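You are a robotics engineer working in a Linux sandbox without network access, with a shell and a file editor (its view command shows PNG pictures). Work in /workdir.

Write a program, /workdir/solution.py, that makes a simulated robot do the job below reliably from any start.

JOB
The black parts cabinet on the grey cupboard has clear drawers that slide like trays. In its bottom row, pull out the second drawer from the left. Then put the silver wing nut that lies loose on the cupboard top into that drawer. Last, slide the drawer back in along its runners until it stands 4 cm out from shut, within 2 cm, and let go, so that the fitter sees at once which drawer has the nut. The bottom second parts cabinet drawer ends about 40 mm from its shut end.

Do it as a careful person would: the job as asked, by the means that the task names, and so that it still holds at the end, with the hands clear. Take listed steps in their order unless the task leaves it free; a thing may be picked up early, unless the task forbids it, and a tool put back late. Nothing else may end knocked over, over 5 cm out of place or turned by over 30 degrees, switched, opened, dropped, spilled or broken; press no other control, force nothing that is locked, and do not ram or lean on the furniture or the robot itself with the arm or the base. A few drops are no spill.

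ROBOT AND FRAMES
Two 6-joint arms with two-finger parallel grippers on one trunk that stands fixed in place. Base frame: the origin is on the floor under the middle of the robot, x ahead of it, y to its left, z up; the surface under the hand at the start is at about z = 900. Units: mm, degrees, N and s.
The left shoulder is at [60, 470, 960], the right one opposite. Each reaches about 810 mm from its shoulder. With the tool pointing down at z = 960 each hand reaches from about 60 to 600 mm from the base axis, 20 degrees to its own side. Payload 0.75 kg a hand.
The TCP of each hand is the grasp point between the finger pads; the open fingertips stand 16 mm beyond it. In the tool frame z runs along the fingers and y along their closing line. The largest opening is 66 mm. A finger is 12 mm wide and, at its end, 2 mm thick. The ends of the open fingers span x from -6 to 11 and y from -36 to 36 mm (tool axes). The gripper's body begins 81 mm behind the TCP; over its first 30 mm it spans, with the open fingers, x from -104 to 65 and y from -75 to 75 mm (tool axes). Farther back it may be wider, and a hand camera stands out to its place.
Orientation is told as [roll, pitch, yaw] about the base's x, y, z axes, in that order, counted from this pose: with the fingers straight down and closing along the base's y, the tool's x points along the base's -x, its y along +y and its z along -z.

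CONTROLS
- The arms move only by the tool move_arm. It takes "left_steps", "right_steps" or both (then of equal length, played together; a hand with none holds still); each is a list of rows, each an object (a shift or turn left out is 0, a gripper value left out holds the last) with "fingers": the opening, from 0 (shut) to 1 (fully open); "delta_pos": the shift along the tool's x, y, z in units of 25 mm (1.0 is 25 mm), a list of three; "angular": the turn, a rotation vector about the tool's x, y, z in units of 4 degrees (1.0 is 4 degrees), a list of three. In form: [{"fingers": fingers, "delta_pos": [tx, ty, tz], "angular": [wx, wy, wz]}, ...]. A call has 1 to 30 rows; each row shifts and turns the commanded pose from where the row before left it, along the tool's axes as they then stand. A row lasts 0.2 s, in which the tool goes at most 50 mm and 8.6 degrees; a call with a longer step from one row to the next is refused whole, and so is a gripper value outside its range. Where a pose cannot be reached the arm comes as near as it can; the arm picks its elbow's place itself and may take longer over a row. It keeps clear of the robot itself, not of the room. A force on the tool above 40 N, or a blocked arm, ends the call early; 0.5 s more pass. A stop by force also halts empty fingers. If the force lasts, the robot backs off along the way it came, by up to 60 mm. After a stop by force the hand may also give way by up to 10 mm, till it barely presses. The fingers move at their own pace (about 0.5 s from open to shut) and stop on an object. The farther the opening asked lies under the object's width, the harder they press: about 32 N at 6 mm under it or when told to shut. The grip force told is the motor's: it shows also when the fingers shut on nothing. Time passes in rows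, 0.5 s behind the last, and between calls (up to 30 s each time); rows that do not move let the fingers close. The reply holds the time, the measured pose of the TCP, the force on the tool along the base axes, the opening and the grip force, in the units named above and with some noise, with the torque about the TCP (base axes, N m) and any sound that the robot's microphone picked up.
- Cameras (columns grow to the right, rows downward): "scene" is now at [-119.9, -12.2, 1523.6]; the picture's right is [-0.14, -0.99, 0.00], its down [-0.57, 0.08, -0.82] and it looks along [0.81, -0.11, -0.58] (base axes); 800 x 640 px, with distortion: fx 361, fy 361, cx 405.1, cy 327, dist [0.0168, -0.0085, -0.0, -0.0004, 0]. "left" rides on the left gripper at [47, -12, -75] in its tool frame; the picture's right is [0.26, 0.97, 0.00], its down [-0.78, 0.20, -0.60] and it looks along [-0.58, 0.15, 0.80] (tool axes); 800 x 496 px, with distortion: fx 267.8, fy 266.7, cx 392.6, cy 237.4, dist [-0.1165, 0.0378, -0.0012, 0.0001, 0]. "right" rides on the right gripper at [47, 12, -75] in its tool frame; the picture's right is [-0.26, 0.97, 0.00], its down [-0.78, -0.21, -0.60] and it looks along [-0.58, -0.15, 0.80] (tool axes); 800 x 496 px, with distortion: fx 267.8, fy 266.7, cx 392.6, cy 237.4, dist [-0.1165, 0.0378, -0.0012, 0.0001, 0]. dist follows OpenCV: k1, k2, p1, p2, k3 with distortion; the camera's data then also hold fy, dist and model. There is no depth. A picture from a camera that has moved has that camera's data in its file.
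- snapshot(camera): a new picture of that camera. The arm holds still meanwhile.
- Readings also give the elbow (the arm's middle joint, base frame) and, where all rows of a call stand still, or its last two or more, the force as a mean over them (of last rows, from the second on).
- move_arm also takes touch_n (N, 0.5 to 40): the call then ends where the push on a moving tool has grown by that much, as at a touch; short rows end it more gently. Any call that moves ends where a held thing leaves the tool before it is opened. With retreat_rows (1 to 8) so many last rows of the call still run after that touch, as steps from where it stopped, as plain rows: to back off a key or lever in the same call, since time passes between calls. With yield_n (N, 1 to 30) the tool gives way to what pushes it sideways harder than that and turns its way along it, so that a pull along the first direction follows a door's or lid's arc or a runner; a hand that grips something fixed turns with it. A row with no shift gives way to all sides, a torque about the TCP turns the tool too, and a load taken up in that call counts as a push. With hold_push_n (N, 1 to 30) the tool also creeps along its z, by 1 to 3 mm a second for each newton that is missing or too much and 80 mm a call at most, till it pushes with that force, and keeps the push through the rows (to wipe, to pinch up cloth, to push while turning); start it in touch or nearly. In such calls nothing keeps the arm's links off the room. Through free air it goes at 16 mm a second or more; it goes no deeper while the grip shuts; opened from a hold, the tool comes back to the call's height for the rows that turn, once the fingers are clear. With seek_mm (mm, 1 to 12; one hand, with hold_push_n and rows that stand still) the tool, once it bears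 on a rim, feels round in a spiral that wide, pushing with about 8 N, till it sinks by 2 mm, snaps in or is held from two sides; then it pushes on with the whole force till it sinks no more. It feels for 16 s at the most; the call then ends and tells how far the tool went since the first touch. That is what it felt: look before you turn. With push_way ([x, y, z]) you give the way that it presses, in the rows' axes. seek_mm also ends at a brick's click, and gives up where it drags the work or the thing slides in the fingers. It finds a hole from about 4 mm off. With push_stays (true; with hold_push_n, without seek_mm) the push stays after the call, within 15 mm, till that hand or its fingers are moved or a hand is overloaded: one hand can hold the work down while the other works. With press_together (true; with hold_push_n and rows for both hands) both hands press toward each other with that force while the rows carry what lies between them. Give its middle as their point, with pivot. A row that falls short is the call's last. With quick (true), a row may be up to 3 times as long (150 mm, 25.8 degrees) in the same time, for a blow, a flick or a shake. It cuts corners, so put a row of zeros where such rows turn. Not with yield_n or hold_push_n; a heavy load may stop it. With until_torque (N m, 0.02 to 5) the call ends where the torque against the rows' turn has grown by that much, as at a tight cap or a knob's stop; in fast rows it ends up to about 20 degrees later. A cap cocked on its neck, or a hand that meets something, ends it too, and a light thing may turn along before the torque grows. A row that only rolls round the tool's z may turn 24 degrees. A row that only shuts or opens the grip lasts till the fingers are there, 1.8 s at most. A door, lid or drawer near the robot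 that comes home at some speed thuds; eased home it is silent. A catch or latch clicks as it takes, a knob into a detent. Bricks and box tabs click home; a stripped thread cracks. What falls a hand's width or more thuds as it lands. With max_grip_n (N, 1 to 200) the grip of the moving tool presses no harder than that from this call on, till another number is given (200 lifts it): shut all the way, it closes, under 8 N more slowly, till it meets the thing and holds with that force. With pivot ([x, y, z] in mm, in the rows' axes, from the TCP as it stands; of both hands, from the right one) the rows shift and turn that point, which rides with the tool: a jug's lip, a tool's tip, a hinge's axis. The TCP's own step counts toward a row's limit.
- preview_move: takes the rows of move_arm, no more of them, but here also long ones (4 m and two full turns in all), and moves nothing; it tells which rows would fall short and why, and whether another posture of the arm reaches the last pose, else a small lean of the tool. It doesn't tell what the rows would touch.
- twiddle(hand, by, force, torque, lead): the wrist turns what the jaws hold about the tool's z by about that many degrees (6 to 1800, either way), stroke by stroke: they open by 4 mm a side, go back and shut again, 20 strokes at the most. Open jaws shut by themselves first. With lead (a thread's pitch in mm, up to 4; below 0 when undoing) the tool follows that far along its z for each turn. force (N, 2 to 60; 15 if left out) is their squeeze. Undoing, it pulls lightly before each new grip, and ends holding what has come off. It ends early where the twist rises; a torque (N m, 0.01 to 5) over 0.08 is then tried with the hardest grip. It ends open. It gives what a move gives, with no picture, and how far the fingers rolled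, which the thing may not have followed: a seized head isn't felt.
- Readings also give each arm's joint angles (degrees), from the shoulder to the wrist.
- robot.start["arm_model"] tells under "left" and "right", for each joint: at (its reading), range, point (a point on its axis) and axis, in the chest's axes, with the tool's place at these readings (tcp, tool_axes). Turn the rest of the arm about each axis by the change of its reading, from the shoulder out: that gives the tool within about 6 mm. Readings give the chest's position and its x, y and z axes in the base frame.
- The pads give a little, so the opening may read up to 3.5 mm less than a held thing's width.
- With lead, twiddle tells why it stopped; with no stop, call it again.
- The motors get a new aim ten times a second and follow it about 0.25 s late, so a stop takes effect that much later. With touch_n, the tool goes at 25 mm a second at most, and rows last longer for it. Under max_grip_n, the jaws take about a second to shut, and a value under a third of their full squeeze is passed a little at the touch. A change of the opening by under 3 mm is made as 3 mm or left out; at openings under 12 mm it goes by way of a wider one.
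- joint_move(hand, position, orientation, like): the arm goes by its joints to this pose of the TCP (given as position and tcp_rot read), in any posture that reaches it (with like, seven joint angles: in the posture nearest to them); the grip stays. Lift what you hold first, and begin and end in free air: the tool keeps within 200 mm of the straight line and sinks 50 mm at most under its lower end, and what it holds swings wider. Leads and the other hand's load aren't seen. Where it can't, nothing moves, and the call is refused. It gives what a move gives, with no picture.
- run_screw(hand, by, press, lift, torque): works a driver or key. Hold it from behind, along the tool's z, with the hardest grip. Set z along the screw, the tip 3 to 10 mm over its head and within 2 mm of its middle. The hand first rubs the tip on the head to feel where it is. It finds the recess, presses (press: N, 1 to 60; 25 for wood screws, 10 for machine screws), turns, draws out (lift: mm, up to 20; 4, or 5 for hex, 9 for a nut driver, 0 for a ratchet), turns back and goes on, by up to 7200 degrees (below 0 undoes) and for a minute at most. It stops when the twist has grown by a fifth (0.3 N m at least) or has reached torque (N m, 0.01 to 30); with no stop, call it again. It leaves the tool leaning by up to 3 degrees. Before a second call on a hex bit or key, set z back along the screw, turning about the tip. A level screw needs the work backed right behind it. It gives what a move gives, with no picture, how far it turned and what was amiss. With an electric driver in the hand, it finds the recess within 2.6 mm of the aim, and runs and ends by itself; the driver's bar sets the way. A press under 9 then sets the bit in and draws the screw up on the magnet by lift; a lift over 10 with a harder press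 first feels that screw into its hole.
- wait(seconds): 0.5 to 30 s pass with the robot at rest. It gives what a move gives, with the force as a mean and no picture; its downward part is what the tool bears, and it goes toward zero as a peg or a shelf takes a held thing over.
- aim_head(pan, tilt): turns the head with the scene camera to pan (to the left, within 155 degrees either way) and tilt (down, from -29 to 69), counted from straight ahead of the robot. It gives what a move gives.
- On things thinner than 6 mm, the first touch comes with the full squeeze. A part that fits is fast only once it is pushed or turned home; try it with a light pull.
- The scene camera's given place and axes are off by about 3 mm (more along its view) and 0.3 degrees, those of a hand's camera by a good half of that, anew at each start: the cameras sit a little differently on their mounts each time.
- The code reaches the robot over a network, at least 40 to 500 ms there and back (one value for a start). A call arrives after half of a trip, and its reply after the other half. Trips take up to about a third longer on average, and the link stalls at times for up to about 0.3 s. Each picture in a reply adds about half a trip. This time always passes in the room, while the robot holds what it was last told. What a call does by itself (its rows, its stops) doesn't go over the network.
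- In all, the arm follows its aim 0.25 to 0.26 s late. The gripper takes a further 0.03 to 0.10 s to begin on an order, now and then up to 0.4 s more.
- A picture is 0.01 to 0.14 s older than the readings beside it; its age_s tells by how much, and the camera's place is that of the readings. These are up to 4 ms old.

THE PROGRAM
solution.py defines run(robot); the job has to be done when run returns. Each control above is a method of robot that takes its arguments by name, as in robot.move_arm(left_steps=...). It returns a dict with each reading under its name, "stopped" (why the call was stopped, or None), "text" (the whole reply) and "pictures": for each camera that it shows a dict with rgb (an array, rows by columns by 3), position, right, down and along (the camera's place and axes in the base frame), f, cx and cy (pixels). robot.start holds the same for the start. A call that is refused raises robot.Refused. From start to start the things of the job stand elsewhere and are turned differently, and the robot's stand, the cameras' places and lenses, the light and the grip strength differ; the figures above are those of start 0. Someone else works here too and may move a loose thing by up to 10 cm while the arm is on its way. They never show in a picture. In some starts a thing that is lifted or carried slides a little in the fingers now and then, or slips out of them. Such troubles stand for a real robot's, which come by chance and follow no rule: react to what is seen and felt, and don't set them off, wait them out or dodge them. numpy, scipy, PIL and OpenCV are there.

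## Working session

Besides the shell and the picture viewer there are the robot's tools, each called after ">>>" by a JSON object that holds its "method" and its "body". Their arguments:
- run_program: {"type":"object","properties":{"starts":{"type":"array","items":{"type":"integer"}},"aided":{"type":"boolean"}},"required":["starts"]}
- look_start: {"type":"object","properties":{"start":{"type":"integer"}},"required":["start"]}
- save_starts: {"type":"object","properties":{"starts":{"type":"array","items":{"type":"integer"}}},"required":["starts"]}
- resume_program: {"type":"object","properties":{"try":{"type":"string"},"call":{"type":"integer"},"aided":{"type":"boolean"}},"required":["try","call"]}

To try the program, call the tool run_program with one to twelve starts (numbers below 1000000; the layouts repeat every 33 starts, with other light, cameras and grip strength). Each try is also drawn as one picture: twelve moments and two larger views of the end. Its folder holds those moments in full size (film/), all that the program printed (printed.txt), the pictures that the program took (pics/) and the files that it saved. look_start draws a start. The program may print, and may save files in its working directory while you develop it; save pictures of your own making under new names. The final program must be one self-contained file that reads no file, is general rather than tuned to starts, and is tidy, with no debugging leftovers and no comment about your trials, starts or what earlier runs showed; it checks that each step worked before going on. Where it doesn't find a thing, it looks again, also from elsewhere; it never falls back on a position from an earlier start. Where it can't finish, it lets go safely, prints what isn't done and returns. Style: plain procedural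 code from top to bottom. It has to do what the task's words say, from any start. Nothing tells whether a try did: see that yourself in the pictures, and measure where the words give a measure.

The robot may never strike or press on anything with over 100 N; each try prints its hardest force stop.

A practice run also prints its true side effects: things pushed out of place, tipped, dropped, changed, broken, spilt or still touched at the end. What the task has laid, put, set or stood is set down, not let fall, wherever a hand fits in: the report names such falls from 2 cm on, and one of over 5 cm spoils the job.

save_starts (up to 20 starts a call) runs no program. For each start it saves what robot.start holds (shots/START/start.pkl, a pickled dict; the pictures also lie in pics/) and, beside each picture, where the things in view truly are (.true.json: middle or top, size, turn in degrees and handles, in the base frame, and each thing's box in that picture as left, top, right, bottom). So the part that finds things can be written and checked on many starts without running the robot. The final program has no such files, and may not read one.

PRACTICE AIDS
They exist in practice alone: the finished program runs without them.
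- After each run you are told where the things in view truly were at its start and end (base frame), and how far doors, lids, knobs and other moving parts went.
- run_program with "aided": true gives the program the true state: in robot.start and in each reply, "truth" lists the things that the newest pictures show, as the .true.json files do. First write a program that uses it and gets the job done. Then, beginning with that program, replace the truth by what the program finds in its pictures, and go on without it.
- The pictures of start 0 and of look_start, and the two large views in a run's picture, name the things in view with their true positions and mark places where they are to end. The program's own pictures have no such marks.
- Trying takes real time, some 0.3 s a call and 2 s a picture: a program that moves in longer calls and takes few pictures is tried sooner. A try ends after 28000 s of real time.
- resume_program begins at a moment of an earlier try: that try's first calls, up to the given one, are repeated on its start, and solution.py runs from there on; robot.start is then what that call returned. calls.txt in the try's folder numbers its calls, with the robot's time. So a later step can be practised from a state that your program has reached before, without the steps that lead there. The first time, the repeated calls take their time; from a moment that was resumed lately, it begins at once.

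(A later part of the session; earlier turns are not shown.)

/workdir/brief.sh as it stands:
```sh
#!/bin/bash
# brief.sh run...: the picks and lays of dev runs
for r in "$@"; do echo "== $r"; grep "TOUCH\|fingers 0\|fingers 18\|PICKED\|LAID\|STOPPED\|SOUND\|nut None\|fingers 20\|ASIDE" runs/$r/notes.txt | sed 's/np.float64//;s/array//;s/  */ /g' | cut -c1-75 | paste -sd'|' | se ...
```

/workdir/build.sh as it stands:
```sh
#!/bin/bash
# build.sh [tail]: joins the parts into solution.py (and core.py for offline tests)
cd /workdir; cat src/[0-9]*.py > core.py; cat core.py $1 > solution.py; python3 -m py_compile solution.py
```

>>> {"method": "run_program", "body": {"starts": [119,113,128,130,53,86], "aided": true}}

```text
start 119: the program ran to its end; ended at 134 s after 89 calls; force stops 0; side effects: none; picture: runs/015_start119/film.png
truly, at the start (base frame, mm): bottom second parts cabinet drawer middle [638.0, -382.0, 929.0], slid to 0.0 (shut 0.0, open 125.0); wing nut middle [373.0, -485.0, 910.0], turned 160.0 degrees; bottom second parts cabinet drawer inside top [639.0, -382.0, 912.0], turned -90.0 degrees; torch middle [468.0, 400.0, 982.0], turned -70.0 degrees; nut middle [614.0, -378.0, 1135.0], turned -74.0 degrees; washer middle [614.0, -288.0, 1132.0], turned -76.0 degrees; top second parts cabinet drawer middle [638.0, -382.0, 1148.0], slid to 0.0 (shut 0.0, open 125.0); nut middle [614.0, -281.0, 1062.0], turned -57.0 degrees; second second parts cabinet drawer middle [638.0, -382.0, 1075.0], slid to 0.0 (shut 0.0, open 125.0); top left parts cabinet drawer middle [638.0, -285.0, 1148.0], slid to 0.0 (shut 0.0, open 125.0); top third parts cabinet drawer middle [638.0, -479.0, 1148.0], slid to 0.0 (shut 0.0, open 125.0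); nut middle [659.0, -381.0, 1135.0], turned -55.0 degrees; second left parts cabinet drawer middle [638.0, -285.0, 1075.0], slid to 0.0 (shut 0.0, open 125.0); second third parts cabinet drawer middle [638.0, -479.0, 1075.0], slid to 0.0 (shut 0.0, open 125.0); third second parts cabinet drawer middle [638.0, -382.0, 1002.0], slid to 0.0 (shut 0.0, open 125.0); washer middle [659.0, -284.0, 1132.0], turned -64.0 degrees
truly, at the end (base frame, mm): bottom second parts cabinet drawer middle [599.0, -382.0, 929.0], slid to 38.4 (shut 0.0, open 125.0); wing nut middle [603.0, -377.0, 921.0], turned 180.0 degrees; bottom second parts cabinet drawer inside top [601.0, -382.0, 912.0], turned -90.0 degrees; torch middle [468.0, 400.0, 982.0], turned -70.0 degrees; nut middle [614.0, -378.0, 1135.0], turned -74.0 degrees; washer middle [614.0, -576.0, 1132.0], turned -70.0 degrees; top third parts cabinet drawer middle [638.0, -479.0, 1148.0], slid to 0.0 (shut 0.0, open 125.0); top second parts cabinet drawer middle [638.0, -382.0, 1148.0], slid to 0.0 (shut 0.0, open 125.0); second third parts cabinet drawer middle [638.0, -479.0, 1075.0], slid to 0.0 (shut 0.0, open 125.0); top right parts cabinet drawer middle [638.0, -576.0, 1148.0], slid to 0.0 (shut 0.0, open 125.0); second second parts cabinet drawer middle [638.0, -382.0, 1075.0], slid to 0.0 (shut 0.0, open 125.0); washer middle [614.0, -288.0, 1132.0], turned -76.0 degrees; top tool cabinet drawer middle [419.0, 250.0, 872.0], slid to 0.0 (shut 0.0, open 375.0); second right parts cabinet drawer middle [638.0, -576.0, 1075.0], slid to 0.0 (shut 0.0, open 125.0); nut middle [659.0, -381.0, 1135.0], turned -55.0 degrees; third third parts cabinet drawer middle [638.0, -479.0, 1002.0], slid to 0.0 (shut 0.0, open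 125.0)
truly, parts that move: bottom second parts cabinet drawer slides from 0 (shut) to 125 (open) mm: 0 at the start, 0 to 124.8 on the way, 38.4 at the end; top second parts cabinet drawer slides from 0 (shut) to 125 (open) mm: 0 at the start, 0 to 0 on the way, 0 at the end; second second parts cabinet drawer slides from 0 (shut) to 125 (open) mm: 0 at the start, 0 to 0 on the way, 0 at the end; top left parts cabinet drawer slides from 0 (shut) to 125 (open) mm: 0 at the start, 0 to 0 on the way, 0 at the end; top third parts cabinet drawer slides from 0 (shut) to 125 (open) mm: 0 at the start, 0 to 0 on the way, 0 at the end; second left parts cabinet drawer slides from 0 (shut) to 125 (open) mm: 0 at the start, 0 to 0 on the way, 0 at the end; second third parts cabinet drawer slides from 0 (shut) to 125 (open) mm: 0 at the start, 0 to 0 on the way, 0 at the end; third second parts cabinet drawer slides from 0 (shut) to 125 (open) mm: 0 at the start, 0 to 0 on the way, 0 at the end
Done: the wing nut is in the drawer, which stands 40 mm out.

start 113: the program ran to its end; ended at 230 s after 127 calls; force stops 0; side effects: none; picture: runs/015_start113/film.png
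truly, at the start (base frame, mm): bottom second parts cabinet drawer middle [638.0, 19.0, 929.0], slid to 0.0 (shut 0.0, open 125.0); wing nut middle [359.0, -84.0, 910.0], turned 158.0 degrees; bottom second parts cabinet drawer inside top [640.0, 19.0, 912.0], turned -90.0 degrees; washer middle [614.0, 112.0, 1132.0], turned -76.0 degrees; washer middle [615.0, -176.0, 1132.0], turned -70.0 degrees; nut middle [614.0, 119.0, 1062.0], turned -57.0 degrees; nut middle [614.0, 22.0, 1135.0], turned -74.0 degrees; top left parts cabinet drawer middle [638.0, 116.0, 1148.0], slid to 0.0 (shut 0.0, open 125.0); top right parts cabinet drawer middle [638.0, -175.0, 1148.0], slid to 0.0 (shut 0.0, open 125.0); second left parts cabinet drawer middle [638.0, 116.0, 1075.0], slid to 0.0 (shut 0.0, open 125.0); top third parts cabinet drawer middle [638.0, -78.0, 1148.0], slid to 0.0 (shut 0.0, open 125.0); second right parts cabinet drawer middle [638.0, -175.0, 1075.0], slid to 0.0 (shut 0.0, open 125.0); top second parts cabinet drawer middle [638.0, 19.0, 1148.0], slid to 0.0 (shut 0.0, open 125.0); second third parts cabinet drawer middle [638.0, -78.0, 1075.0], slid to 0.0 (shut 0.0, open 125.0); washer middle [659.0, 117.0, 1132.0], turned -64.0 degrees; second second parts cabinet drawer middle [638.0, 19.0, 1075.0], slid to 0.0 (shut 0.0, open 125.0)
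truly, at the end (base frame, mm): bottom second parts cabinet drawer middle [599.0, 19.0, 929.0], slid to 39.2 (shut 0.0, open 125.0); wing nut middle [592.0, 13.0, 921.0], turned 167.0 degrees; bottom second parts cabinet drawer inside top [600.0, 19.0, 912.0], turned -90.0 degrees; safety goggles middle [468.0, 480.0, 997.0], turned -100.0 degrees; measuring jug middle [522.0, -400.0, 972.0], turned -70.0 degrees; top tool cabinet drawer middle [419.0, 650.0, 872.0], slid to 0.0 (shut 0.0, open 375.0); torch middle [468.0, 800.0, 982.0], turned -70.0 degrees
truly, parts that move: bottom second parts cabinet drawer slides from 0 (shut) to 125 (open) mm: 0 at the start, 0 to 124.8 on the way, 39.2 at the end; top left parts cabinet drawer slides from 0 (shut) to 125 (open) mm: 0 at the start, 0 to 0 on the way, 0 at the end; top right parts cabinet drawer slides from 0 (shut) to 125 (open) mm: 0 at the start, 0 to 0 on the way, 0 at the end; second left parts cabinet drawer slides from 0 (shut) to 125 (open) mm: 0 at the start, 0 to 0 on the way, 0 at the end; top third parts cabinet drawer slides from 0 (shut) to 125 (open) mm: 0 at the start, 0 to 0 on the way, 0 at the end; second right parts cabinet drawer slides from 0 (shut) to 125 (open) mm: 0 at the start, 0 to 0 on the way, 0 at the end; top second parts cabinet drawer slides from 0 (shut) to 125 (open) mm: 0 at the start, 0 to 0 on the way, 0 at the end; second third parts cabinet drawer slides from 0 (shut) to 125 (open) mm: 0 at the start, 0 to 0 on the way, 0 at the end
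Done: the wing nut is in the drawer, which stands 41 mm out.

start 128: the program ran to its end; ended at 211 s after 142 calls; force stops 0; side effects: none; picture: runs/015_start128/film.png
truly, at the start (base frame, mm): bottom second parts cabinet drawer middle [688.0, 68.0, 929.0], slid to 0.0 (shut 0.0, open 125.0); wing nut middle [421.0, -74.0, 910.0], turned -118.0 degrees; bottom second parts cabinet drawer inside top [690.0, 68.0, 912.0], turned -90.0 degrees; measuring jug middle [527.0, -350.0, 972.0], turned -70.0 degrees; washer middle [664.0, 162.0, 1132.0], turned -76.0 degrees; nut middle [664.0, 72.0, 1135.0], turned -74.0 degrees; nut middle [664.0, 169.0, 1062.0], turned -57.0 degrees; top left parts cabinet drawer middle [688.0, 166.0, 1148.0], slid to 0.0 (shut 0.0, open 125.0); top second parts cabinet drawer middle [688.0, 68.0, 1148.0], slid to 0.0 (shut 0.0, open 125.0); second left parts cabinet drawer middle [688.0, 166.0, 1075.0], slid to 0.0 (shut 0.0, open 125.0); second second parts cabinet drawer middle [688.0, 68.0, 1075.0], slid to 0.0 (shut 0.0, open 125.0); washer middle [709.0, 167.0, 1132.0], turned -64.0 degrees
truly, at the end (base frame, mm): bottom second parts cabinet drawer middle [649.0, 68.0, 929.0], slid to 39.3 (shut 0.0, open 125.0); wing nut middle [667.0, 83.0, 917.0], turned -44.0 degrees; bottom second parts cabinet drawer inside top [650.0, 68.0, 912.0], turned -90.0 degrees; safety goggles middle [518.0, 530.0, 997.0], turned -100.0 degrees; measuring jug middle [527.0, -350.0, 972.0], turned -70.0 degrees; top tool cabinet drawer middle [469.0, 700.0, 872.0], slid to 0.0 (shut 0.0, open 375.0)
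truly, parts that move: bottom second parts cabinet drawer slides from 0 (shut) to 125 (open) mm: 0 at the start, 0 to 124.8 on the way, 39.3 at the end; top left parts cabinet drawer slides from 0 (shut) to 125 (open) mm: 0 at the start, 0 to 0 on the way, 0 at the end; top second parts cabinet drawer slides from 0 (shut) to 125 (open) mm: 0 at the start, 0 to 0 on the way, 0 at the end; second left parts cabinet drawer slides from 0 (shut) to 125 (open) mm: 0 at the start, 0 to 0 on the way, 0 at the end; second second parts cabinet drawer slides from 0 (shut) to 125 (open) mm: 0 at the start, 0 to 0 on the way, 0 at the end; top tool cabinet drawer slides from 0 (shut) to 375 (open) mm: 0 at the start, 0 to 0 on the way, 0 at the end; third left parts cabinet drawer slides from 0 (shut) to 125 (open) mm: 0 at the start, 0 to 0 on the way, 0 at the end; third second parts cabinet drawer slides from 0 (shut) to 125 (open) mm: 0 at the start, 0 to 0 on the way, 0 at the end
Done: the wing nut is in the drawer, which stands 40 mm out.

start 130: the program ran to its end; ended at 208 s after 115 calls; force stops 0; side effects: none; picture: runs/015_start130/film.png
truly, at the start (base frame, mm): bottom second parts cabinet drawer middle [638.0, 18.0, 929.0], slid to 0.0 (shut 0.0, open 125.0); wing nut middle [365.0, -128.0, 910.0], turned 24.0 degrees; bottom second parts cabinet drawer inside top [640.0, 18.0, 912.0], turned -90.0 degrees; washer middle [615.0, 112.0, 1132.0], turned -76.0 degrees; washer middle [614.0, -176.0, 1132.0], turned -70.0 degrees; nut middle [615.0, 119.0, 1062.0], turned -57.0 degrees; nut middle [615.0, 22.0, 1135.0], turned -74.0 degrees; top left parts cabinet drawer middle [638.0, 115.0, 1148.0], slid to 0.0 (shut 0.0, open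 125.0); measuring jug middle [463.0, -400.0, 972.0], turned -70.0 degrees; top right parts cabinet drawer middle [638.0, -176.0, 1148.0], slid to 0.0 (shut 0.0, open 125.0); top third parts cabinet drawer middle [638.0, -79.0, 1148.0], slid to 0.0 (shut 0.0, open 125.0); second left parts cabinet drawer middle [638.0, 115.0, 1075.0], slid to 0.0 (shut 0.0, open 125.0); second right parts cabinet drawer middle [638.0, -176.0, 1075.0], slid to 0.0 (shut 0.0, open 125.0); second third parts cabinet drawer middle [638.0, -79.0, 1075.0], slid to 0.0 (shut 0.0, open 125.0); top second parts cabinet drawer middle [638.0, 18.0, 1148.0], slid to 0.0 (shut 0.0, open 125.0); washer middle [660.0, 116.0, 1132.0], turned -64.0 degrees
truly, at the end (base frame, mm): bottom second parts cabinet drawer middle [603.0, 18.0, 929.0], slid to 34.6 (shut 0.0, open 125.0); wing nut middle [600.0, 8.0, 921.0], turned -3.0 degrees; bottom second parts cabinet drawer inside top [605.0, 18.0, 912.0], turned -90.0 degrees; safety goggles middle [468.0, 480.0, 997.0], turned -100.0 degrees; measuring jug middle [463.0, -400.0, 972.0], turned -70.0 degrees; top tool cabinet drawer middle [419.0, 650.0, 872.0], slid to 0.0 (shut 0.0, open 375.0)
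truly, parts that move: bottom second parts cabinet drawer slides from 0 (shut) to 125 (open) mm: 0 at the start, 0 to 124.5 on the way, 34.6 at the end; top left parts cabinet drawer slides from 0 (shut) to 125 (open) mm: 0 at the start, 0 to 0 on the way, 0 at the end; top right parts cabinet drawer slides from 0 (shut) to 125 (open) mm: 0 at the start, 0 to 0 on the way, 0 at the end; top third parts cabinet drawer slides from 0 (shut) to 125 (open) mm: 0 at the start, 0 to 0 on the way, 0 at the end; second left parts cabinet drawer slides from 0 (shut) to 125 (open) mm: 0 at the start, 0 to 0 on the way, 0 at the end; second right parts cabinet drawer slides from 0 (shut) to 125 (open) mm: 0 at the start, 0 to 0 on the way, 0 at the end; second third parts cabinet drawer slides from 0 (shut) to 125 (open) mm: 0 at the start, 0 to 0 on the way, 0 at the end; top second parts cabinet drawer slides from 0 (shut) to 125 (open) mm: 0 at the start, 0 to 0 on the way, 0 at the end
Done: the wing nut is in the drawer, which stands 40 mm out.

start 53: the program ran to its end; ended at 129 s after 71 calls; force stops 0; side effects: none; picture: runs/015_start53/film.png
truly, at the start (base frame, mm): bottom second parts cabinet drawer middle [638.0, -382.0, 929.0], slid to 0.0 (shut 0.0, open 125.0); wing nut middle [373.0, -485.0, 910.0], turned 160.0 degrees; bottom second parts cabinet drawer inside top [639.0, -382.0, 912.0], turned -90.0 degrees; torch middle [468.0, 400.0, 982.0], turned -70.0 degrees; washer middle [614.0, -288.0, 1132.0], turned -76.0 degrees; nut middle [614.0, -378.0, 1135.0], turned -74.0 degrees; nut middle [614.0, -281.0, 1062.0], turned -57.0 degrees; top left parts cabinet drawer middle [638.0, -285.0, 1148.0], slid to 0.0 (shut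 0.0, open 125.0); top second parts cabinet drawer middle [638.0, -382.0, 1148.0], slid to 0.0 (shut 0.0, open 125.0); second left parts cabinet drawer middle [638.0, -285.0, 1075.0], slid to 0.0 (shut 0.0, open 125.0); second second parts cabinet drawer middle [638.0, -382.0, 1075.0], slid to 0.0 (shut 0.0, open 125.0); washer middle [659.0, -284.0, 1132.0], turned -64.0 degrees; nut middle [659.0, -381.0, 1135.0], turned -55.0 degrees; top tool cabinet drawer middle [419.0, 250.0, 872.0], slid to 0.0 (shut 0.0, open 375.0); third left parts cabinet drawer middle [638.0, -285.0, 1002.0], slid to 0.0 (shut 0.0, open 125.0); nut middle [659.0, -284.0, 1062.0], turned -25.0 degrees
truly, at the end (base frame, mm): bottom second parts cabinet drawer middle [599.0, -382.0, 929.0], slid to 38.3 (shut 0.0, open 125.0); wing nut middle [597.0, -375.0, 921.0], turned 178.0 degrees; bottom second parts cabinet drawer inside top [601.0, -382.0, 912.0], turned -90.0 degrees; torch middle [468.0, 400.0, 982.0], turned -70.0 degrees; nut middle [614.0, -378.0, 1135.0], turned -74.0 degrees; washer middle [614.0, -576.0, 1132.0], turned -70.0 degrees; top third parts cabinet drawer middle [638.0, -479.0, 1148.0], slid to 0.0 (shut 0.0, open 125.0); top second parts cabinet drawer middle [638.0, -382.0, 1148.0], slid to 0.0 (shut 0.0, open 125.0); second third parts cabinet drawer middle [638.0, -479.0, 1075.0], slid to 0.0 (shut 0.0, open 125.0); top right parts cabinet drawer middle [638.0, -576.0, 1148.0], slid to 0.0 (shut 0.0, open 125.0); second second parts cabinet drawer middle [638.0, -382.0, 1075.0], slid to 0.0 (shut 0.0, open 125.0); washer middle [614.0, -288.0, 1132.0], turned -76.0 degrees; second right parts cabinet drawer middle [638.0, -576.0, 1075.0], slid to 0.0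 (shut 0.0, open 125.0); top tool cabinet drawer middle [419.0, 250.0, 872.0], slid to 0.0 (shut 0.0, open 375.0); nut middle [659.0, -381.0, 1135.0], turned -55.0 degrees; third third parts cabinet drawer middle [638.0, -479.0, 1002.0], slid to 0.0 (shut 0.0, open 125.0)
truly, parts that move: bottom second parts cabinet drawer slides from 0 (shut) to 125 (open) mm: 0 at the start, 0 to 124.8 on the way, 38.3 at the end; top left parts cabinet drawer slides from 0 (shut) to 125 (open) mm: 0 at the start, 0 to 0 on the way, 0 at the end; top second parts cabinet drawer slides from 0 (shut) to 125 (open) mm: 0 at the start, 0 to 0 on the way, 0 at the end; second left parts cabinet drawer slides from 0 (shut) to 125 (open) mm: 0 at the start, 0 to 0 on the way, 0 at the end; second second parts cabinet drawer slides from 0 (shut) to 125 (open) mm: 0 at the start, 0 to 0 on the way, 0 at the end; top tool cabinet drawer slides from 0 (shut) to 375 (open) mm: 0 at the start, 0 to 0 on the way, 0 at the end; third left parts cabinet drawer slides from 0 (shut) to 125 (open) mm: 0 at the start, 0 to 0 on the way, 0 at the end; third second parts cabinet drawer slides from 0 (shut) to 125 (open) mm: 0 at the start, 0 to 0 on the way, 0 at the end
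Done: the wing nut is in the drawer, which stands 41 mm out.

start 86: the program ran to its end; ended at 158 s after 88 calls; force stops 0; side effects: none; picture: runs/015_start86/film.png
truly, at the start (base frame, mm): bottom second parts cabinet drawer middle [638.0, -382.0, 929.0], slid to 0.0 (shut 0.0, open 125.0); wing nut middle [373.0, -485.0, 910.0], turned 160.0 degrees; torch middle [468.0, 400.0, 982.0], turned -70.0 degrees; washer middle [615.0, -576.0, 1132.0], turned -70.0 degrees; nut middle [614.0, -378.0, 1135.0], turned -74.0 degrees; top third parts cabinet drawer middle [638.0, -478.0, 1148.0], slid to 0.0 (shut 0.0, open 125.0); second third parts cabinet drawer middle [638.0, -478.0, 1075.0], slid to 0.0 (shut 0.0, open 125.0); top right parts cabinet drawer middle [638.0, -575.0, 1148.0], slid to 0.0 (shut 0.0, open 125.0); top second parts cabinet drawer middle [638.0, -382.0, 1148.0], slid to 0.0 (shut 0.0, open 125.0); second right parts cabinet drawer middle [638.0, -575.0, 1075.0], slid to 0.0 (shut 0.0, open 125.0); second second parts cabinet drawer middle [638.0, -382.0, 1075.0], slid to 0.0 (shut 0.0, open 125.0); washer middle [660.0, -573.0, 1132.0], turned -60.0 degrees; third third parts cabinet drawer middle [638.0, -478.0, 1002.0], slid to 0.0 (shut 0.0, open 125.0); nut middle [659.0, -381.0, 1135.0], turned -55.0 degrees; third right parts cabinet drawer middle [638.0, -575.0, 1002.0], slid to 0.0 (shut 0.0, open 125.0); third second parts cabinet drawer middle [638.0, -382.0, 1002.0], slid to 0.0 (shut 0.0, open 125.0)
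truly, at the end (base frame, mm): bottom second parts cabinet drawer middle [602.0, -382.0, 929.0], slid to 36.1 (shut 0.0, open 125.0); wing nut middle [600.0, -378.0, 921.0], turned 179.0 degrees; bottom second parts cabinet drawer inside top [603.0, -382.0, 912.0], turned -90.0 degrees; torch middle [468.0, 400.0, 982.0], turned -70.0 degrees; washer middle [615.0, -576.0, 1132.0], turned -70.0 degrees; nut middle [614.0, -378.0, 1135.0], turned -74.0 degrees; top third parts cabinet drawer middle [638.0, -478.0, 1148.0], slid to 0.0 (shut 0.0, open 125.0); second third parts cabinet drawer middle [638.0, -478.0, 1075.0], slid to 0.0 (shut 0.0, open 125.0); top right parts cabinet drawer middle [638.0, -575.0, 1148.0], slid to 0.0 (shut 0.0, open 125.0); top second parts cabinet drawer middle [638.0, -382.0, 1148.0], slid to 0.0 (shut 0.0, open 125.0); second right parts cabinet drawer middle [638.0, -575.0, 1075.0], slid to 0.0 (shut 0.0, open 125.0); second second parts cabinet drawer middle [638.0, -382.0, 1075.0], slid to 0.0 (shut 0.0, open 125.0); washer middle [614.0, -288.0, 1132.0], turned -76.0 degrees; top tool cabinet drawer middle [419.0, 250.0, 872.0], slid to 0.0 (shut 0.0, open 375.0); washer middle [660.0, -573.0, 1132.0], turned -60.0 degrees; third third parts cabinet drawer middle [638.0, -478.0, 1002.0], slid to 0.0 (shut 0.0, open 125.0)
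truly, parts that move: bottom second parts cabinet drawer slides from 0 (shut) to 125 (open) mm: 0 at the start, 0 to 123.2 on the way, 36.1 at the end; top third parts cabinet drawer slides from 0 (shut) to 125 (open) mm: 0 at the start, 0 to 0 on the way, 0 at the end; second third parts cabinet drawer slides from 0 (shut) to 125 (open) mm: 0 at the start, 0 to 0 on the way, 0 at the end; top right parts cabinet drawer slides from 0 (shut) to 125 (open) mm: 0 at the start, 0 to 0 on the way, 0 at the end; top second parts cabinet drawer slides from 0 (shut) to 125 (open) mm: 0 at the start, 0 to 0 on the way, 0 at the end; second right parts cabinet drawer slides from 0 (shut) to 125 (open) mm: 0 at the start, 0 to 0 on the way, 0 at the end; second second parts cabinet drawer slides from 0 (shut) to 125 (open) mm: 0 at the start, 0 to 0 on the way, 0 at the end; third third parts cabinet drawer slides from 0 (shut) to 125 (open) mm: 0 at the start, 0 to 0 on the way, 0 at the end
Done: the wing nut is in the drawer, which stands 40 mm out.
```

```bash
cd /workdir && ./brief.sh 015_start128 015_start113 015_start130 015_start86; tac runs/015_start128/notes.txt | sed '/PICKED/q' | tac | cut -c1-170 | head -32
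```

```text
== 015_start128
[54] nut None|[54] 
PICKED None|[81] TOUCH [-216.4 -234.5 11.6] corner 10.8|[91] TOUCH [-223.1 -238.5 0.5] corner -0.2|[92] fingers 18.0 -> 18.0 0.0 tip [-223.7 -238.5 0.5]|[96] TOUCH [-223.8 -238.9 2. ] corner 1.4|[97] fingers 0 -> 1.8 32.9 tip [-222.9 -239.6 3.4]|[99] 
PICKED (([-215. , -232.8, 2. , -0.6, -8.9, 58.3]), 36.0, (0.6))|[111] TOUCH [-224.6 -104.5 4.8] corner 4.0|[115] ASIDE [-221.7 -103.2 2. -0.6 -8.9 101.8 -2. -22.2 -77.4]|[144] TOUCH [-223.3 -96.1 10.4] corner 8.8|[152] TOUCH [-229.4 -89.9 12.7] corner 11.0|[153] fingers 18.0 -> 18.0 0.1 tip [-229.5 -89.9 13. ]|[157] TOUCH [-229.5 -90.9 8.9] corner 7.3|[159] fingers 0 -> 11.4 32.7 tip [-229.3 -91.1 8.9]|[161] 
PICKED (([-222.8, -98.8, 2. , -0.1, -17.2, -70.3]), 36.0, (0.6))|[174] fingers 20.0 -> 19.6 0.1 tip [-55. -6.6 24.7]|[179] LAID True [-54.5 -6.3 23. -6. -34.1 1. ]
== 015_start113
[63] nut None|[63] 
PICKED None|[97] TOUCH [-227.6 -194.4 3.4] corner 1.2|[107] TOUCH [-230.4 -193. 3.1] corner 1.1|[108] fingers 18.0 -> 18.0 0.0 tip [-230.5 -193.1 3.6]|[112] TOUCH [-231.3 -192.9 4. ] corner 2.0|[114] fingers 0 -> 11.7 28.8 tip [-230.8 -192.8 4.4]|[116] 
PICKED (([-226.9, -190.9, 2. , -0.1, -15.5, -23.6]), 36.0, (0.1))|[130] TOUCH [-196.5 -71.4 5.5] corner 3.8|[134] ASIDE [-195.8 -68. 2. -0.1 -15.5 -20.3 -2.8 -26.2 -21.5]|[165] TOUCH [-189.2 -71.7 5.5] corner 2.8|[167] fingers 18.0 -> 18.0 0.1 tip [-190.9 -70. 5.7]|[171] TOUCH [-191.5 -70. 6.5] corner 4.1|[173] fingers 0 -> 11.7 29.3 tip [-191.7 -70.1 6.5]|[175] 
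PICKED (([-189.6, -72.5, 2. , -1.1, -26.6, -20.3]), 36.0, (0.7))|[193] fingers 20.0 -> 19.5 0.0 tip [-56.5 -6.4 18.5]|[199] LAID True [-56.1 -6.4 20.8 -6.1 -32.5 0.3]
== 015_start130
[61] nut None|[61] 
PICKED None|[89] TOUCH [-232.8 -217.5 5.3] corner 2.7|[91] fingers 18.0 -> 18.0 0.0 tip [-232.7 -217.4 4.8]|[96] TOUCH [-234.3 -219.7 5. ] corner 2.9|[98] fingers 0 -> 11.5 32.3 tip [-234.1 -219.4 5.4]|[100] 
PICKED (([-232.9, -215.8, 2. , -2.7, -13.5, 3.8]), 36.0, (0.8))|[112] TOUCH [-196.6 -69.1 5. ] corner 3.2|[116] ASIDE [-195.8 -68. 2. -2.7 -13.5 -20.3 -2.8 -26.2 -21.5]|[144] TOUCH [-196.6 -69. 8.5] corner 6.0|[147] fingers 18.0 -> 18.0 0.1 tip [-196.6 -69. 9.8]|[151] TOUCH [-196.8 -69.2 9.2] corner 6.8|[152] fingers 0 -> 11.5 31.8 tip [-196.6 -69.2 9.5]|[154] 
PICKED (([-195.6, -69.2, 2. , -0.5, -26.1, -20.5]), 36.0, (0.6))|[171] fingers 20.0 -> 19.5 0.2 tip [-53.7 -8.9 18. ]|[177] LAID True [-56.4 -9.9 19.5 -8.9 -31.9 1.4]
== 015_start86
[57] nut None|[57] 
PICKED None|[83] TOUCH [-168.4 -14.9 8.4] corner 4.9|[92] TOUCH [-164.8 -10.7 7.1] corner 3.7|[93] fingers 18.0 -> 17.8 0.0 tip [-165.9 -11.8 6.7]|[97] TOUCH [-168.1 -11.6 6.6] corner 3.7|[99] fingers 0 -> 11.5 32.5 tip [-168.4 -11.2 6.5]|[101] 
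PICKED (([-165.8, -13.3, 2. , 3.5, -31.2, -16.4]), 36.0, (8.0))|[117] fingers 20.0 -> 19.5 0.0 tip [-54.8 4.4 19.3]|[122] LAID True [-55.6 3.9 19. 4.5 -31.8 -1.7]
[161] PICKED (array([-222.8,  -98.8,    2. ,   -0.1,  -17.2,  -70.3]), 36.0, np.float64(0.6))
[165]  travel 108 l [-66.5  -6.3 103.5] [ -6. -34.   1.] miss [-0.1 -1.6 -1.1] q [-48. -39.  34.  23.  66. -50.]
[165] look 18 l tip [-65.1  -6.9  97.6] gap 11.4  Tout 124.8 Tnut [-69.  -12.  102.8] y-5.0 t20
[167]    move 110 [-54.5  -6.3  85. ] miss [ 0.9 -0.   0.4] lead [1. 1. 1.] F [-2.  0.  3.]
[167] look 19 l tip [-53.9  -6.   86. ] gap 11.4  Tout 124.8 Tnut [-58.  -12.   89.8] y-5.0 t21
[169]    move 112 [-54.5  -6.3  53. ] miss [ 0.2 -1.5 -0.7] lead [-1.  1.  1.] F [ 5. -5.  6.]
[169] look 20 l tip [-54.3  -7.7  52.3] gap 11.4  Tout 124.8 Tnut [-59.  -14.   56.8] y-5.0 t21
[171]    move 114 [-54.5  -6.3  23. ] miss [-0.2  1.5  3.4] lead [1. 1. 1.] F [ 3. -4.  6.]
[172]      nudge 115 miss [-0.1  1.3 -4.7] lead [1. 1. 1.] F [ 6. -7.  6.]
[173]      nudge 116 miss [-0.9  0.1  1.3] lead [ 1.  1. -1.] F [-19.  20.  -4.]
[174]  fingers 20.0 -> 19.6 0.1 tip [-55.   -6.6  24.7]
[177]    move 118 [-54.5  -6.3 103. ] miss [-2.4  0.   1. ] lead [-1.  1. -1.] F [-22.  23. -10.]
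[179]  fingers 66.0 -> 65.8 0.1 tip [-56.7  -6.4 104.1]
[179] LAID True [-54.5  -6.3  23.   -6.  -34.1   1. ]
[179] look 21 l tip [-57.1  -6.3 103. ] gap 65.8  Tout 124.7 Tnut [-44.    9.   14.8] y-44.0 t114
[179]  nut (0.66, array([-36.8,  12. ,  17. ]), 132)
[182]  travel 121 l [-184.8    0.    63.5] [  0. -58.   0.] miss [2.  0.2 0.2] q [ -66.  -55.   81.   69.   54. -103.]
[182] look 22 l tip [-180.3    2.2   69. ] gap 65.8  Tout 124.7 Tnut [-44.    9.   14.8] y-44.0 t114
[184]    move 123 [-158.8    0.    43.5] miss [-1.4  1.5 -0.5] lead [ 1.  1. -1.] F [-8. 14.  1.]
[185]      nudge 124 miss [ 0.2 -0.9  0.8] lead [ 1.  1. -1.] F [-9. 15.  1.]
[185] look 23 l tip [-159.2   -1.    44.9] gap 65.8  Tout 124.7 Tnut [-44.    9.   14.8] y-44.0 t114
[187]    move 126 [-140.8    0.    43.5] miss [-1.6  1.5 -0.6] lead [ 1.  1. -1.] F [-10.  16.   1.]
[188]      nudge 127 miss [0.6 0.4 1.4] lead [ 1.  1. -1.] F [-9. 16.  0.]
[189]      nudge 128 miss [ 0.5 -1.7 -1. ] lead [ 1.  1. -1.] F [-8. 15.  1.]
[190]      nudge 129 miss [ 0.8 -0.7  1.1] lead [-1.  1. -1.] F [-3.  7.  2.]
[190]      nudge 130 miss [ 0.4 -0.1  0.6] lead [-1.  1. -1.] F [-2.  8.  2.]
[191]      nudge 131 miss [-0.2  0.9 -1.7] lead [ 1.  1. -1.] F [-6. 10.  1.]
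[193]  fingers 40.0 -> 55.4 32.9 tip [-133.9    2.1   42.1]
[196]    move 133 [-50.    2.1  42.1] miss [-1.9  0.8  1. ] lead [ 1.  1. -1.] F [-15.  16.   2.]
[196] look 24 l tip [-52.7   2.   40.4] gap 55.4  Tout 42.3 Tnut [38.   9.  14.8] y-44.0 t114
[197]    move 135 [-50.    2.   40.4] miss [ 0.2  0.2 -0. ] lead [ 1.  1. -1.] F [-14.  16.   2.]
[197] look 25 l tip [-49.8   1.9  39.9] gap 55.4  Tout 39.5 Tnut [41.   9.  14.8] y-44.0 t114
```

```bash
cd /workdir && ./build.sh && awk 'length>120{print FILENAME": "FNR": "length}' solution.py; grep -n "open(\|truth\|pickle" solution.py; md5sum solution.py; sed -n '/^def search_with_head/,/^def views_from/p;/^def put_nut_in_drawer/,/^def withdraw/p' solution.py
```

```text
ce46dfc9a0b5c6aaf6bff9c1b50d20cb  solution.py
def search_with_head(job):
    """The nut as the head sees it past the parked arms, but not where a hand has looked in vain; or None."""
    for aside in (0, 160):
        for arm in job["arms"]:
            park(job, arm, aside)
        aim_head(job, np.array([-150.0, -80.0 - aside, 0.0]))
        view = hide_furniture(job, take_view(job, "scene"))
        for arm in job["arms"]:
            tip, axes = tip_pose(job, arm)
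            hide(view, tip + box_points((-40, -60, -100), (40, 60, 15), 100) @ axes.T)
        for place in job["empty"]:
            hide(view, box_points(place - (12, 12, 0), place + (12, 12, 0), 100))
        nut = spot_nut(view, TOP_LOW, TOP_HIGH, 0.68)
        if nut:
            return nut
    return None


def views_from(job, tips):
def put_nut_in_drawer(job):
    """Opens the drawer and lays the nut in it, first moving the nut where it is in the way or out of reach."""
    taker, _ = best_plan(job, lambda arm: plan_into_drawer(job, arm, PULLED_OUT))
    if not taker:
        raise GiveUp("neither arm reaches into the drawer")
    laid = False
    for _ in range(16):
        nut = search_with_head(job)
        if not nut and is_pulled_out(job) and search_drawer(job):
            return
        nut = nut or search_with_hands(job)
        if not nut and laid:
            print("The wing nut was let go on the drawer's floor and lies nowhere else, but it isn't seen there.")
            return
        if not nut and not job["empty"]:
            raise GiveUp("the wing nut was not found")
        if not nut:
            job["empty"] = []
            continue
        if not is_pulled_out(job) and not in_the_way(job, nut):
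            slide_drawer(job, PULLED_OUT)
            continue
        if is_pulled_out(job) and hindrance(job, nut) > 14:
            slide_drawer(job, 6)
            continue
        arm, _ = best_plan(job, lambda arm: plan_pick(job, arm, nut, job["out"]), taker)
        if not arm:
            raise GiveUp("neither arm reaches the wing nut")
        work_with(job, arm)
        grip = pick_nut(job, arm, nut)
        if not grip:
            continue
        lay = is_pulled_out(job) and arm is taker and grip["wings"] == 0 and plan_into_drawer(job, arm, job["out"])
        if lay:
            laid = lay_nut_in(job, arm, lay["pose"])
            if shows_nut_in_drawer(job, look(job, arm)):
                return
        else:
            set_nut_down(job, arm, (plan_aside(job, arm, grip, taker) or grip)["pose"])
    raise GiveUp("the wing nut could not be brought into the drawer")


def withdraw(job, arm):
```

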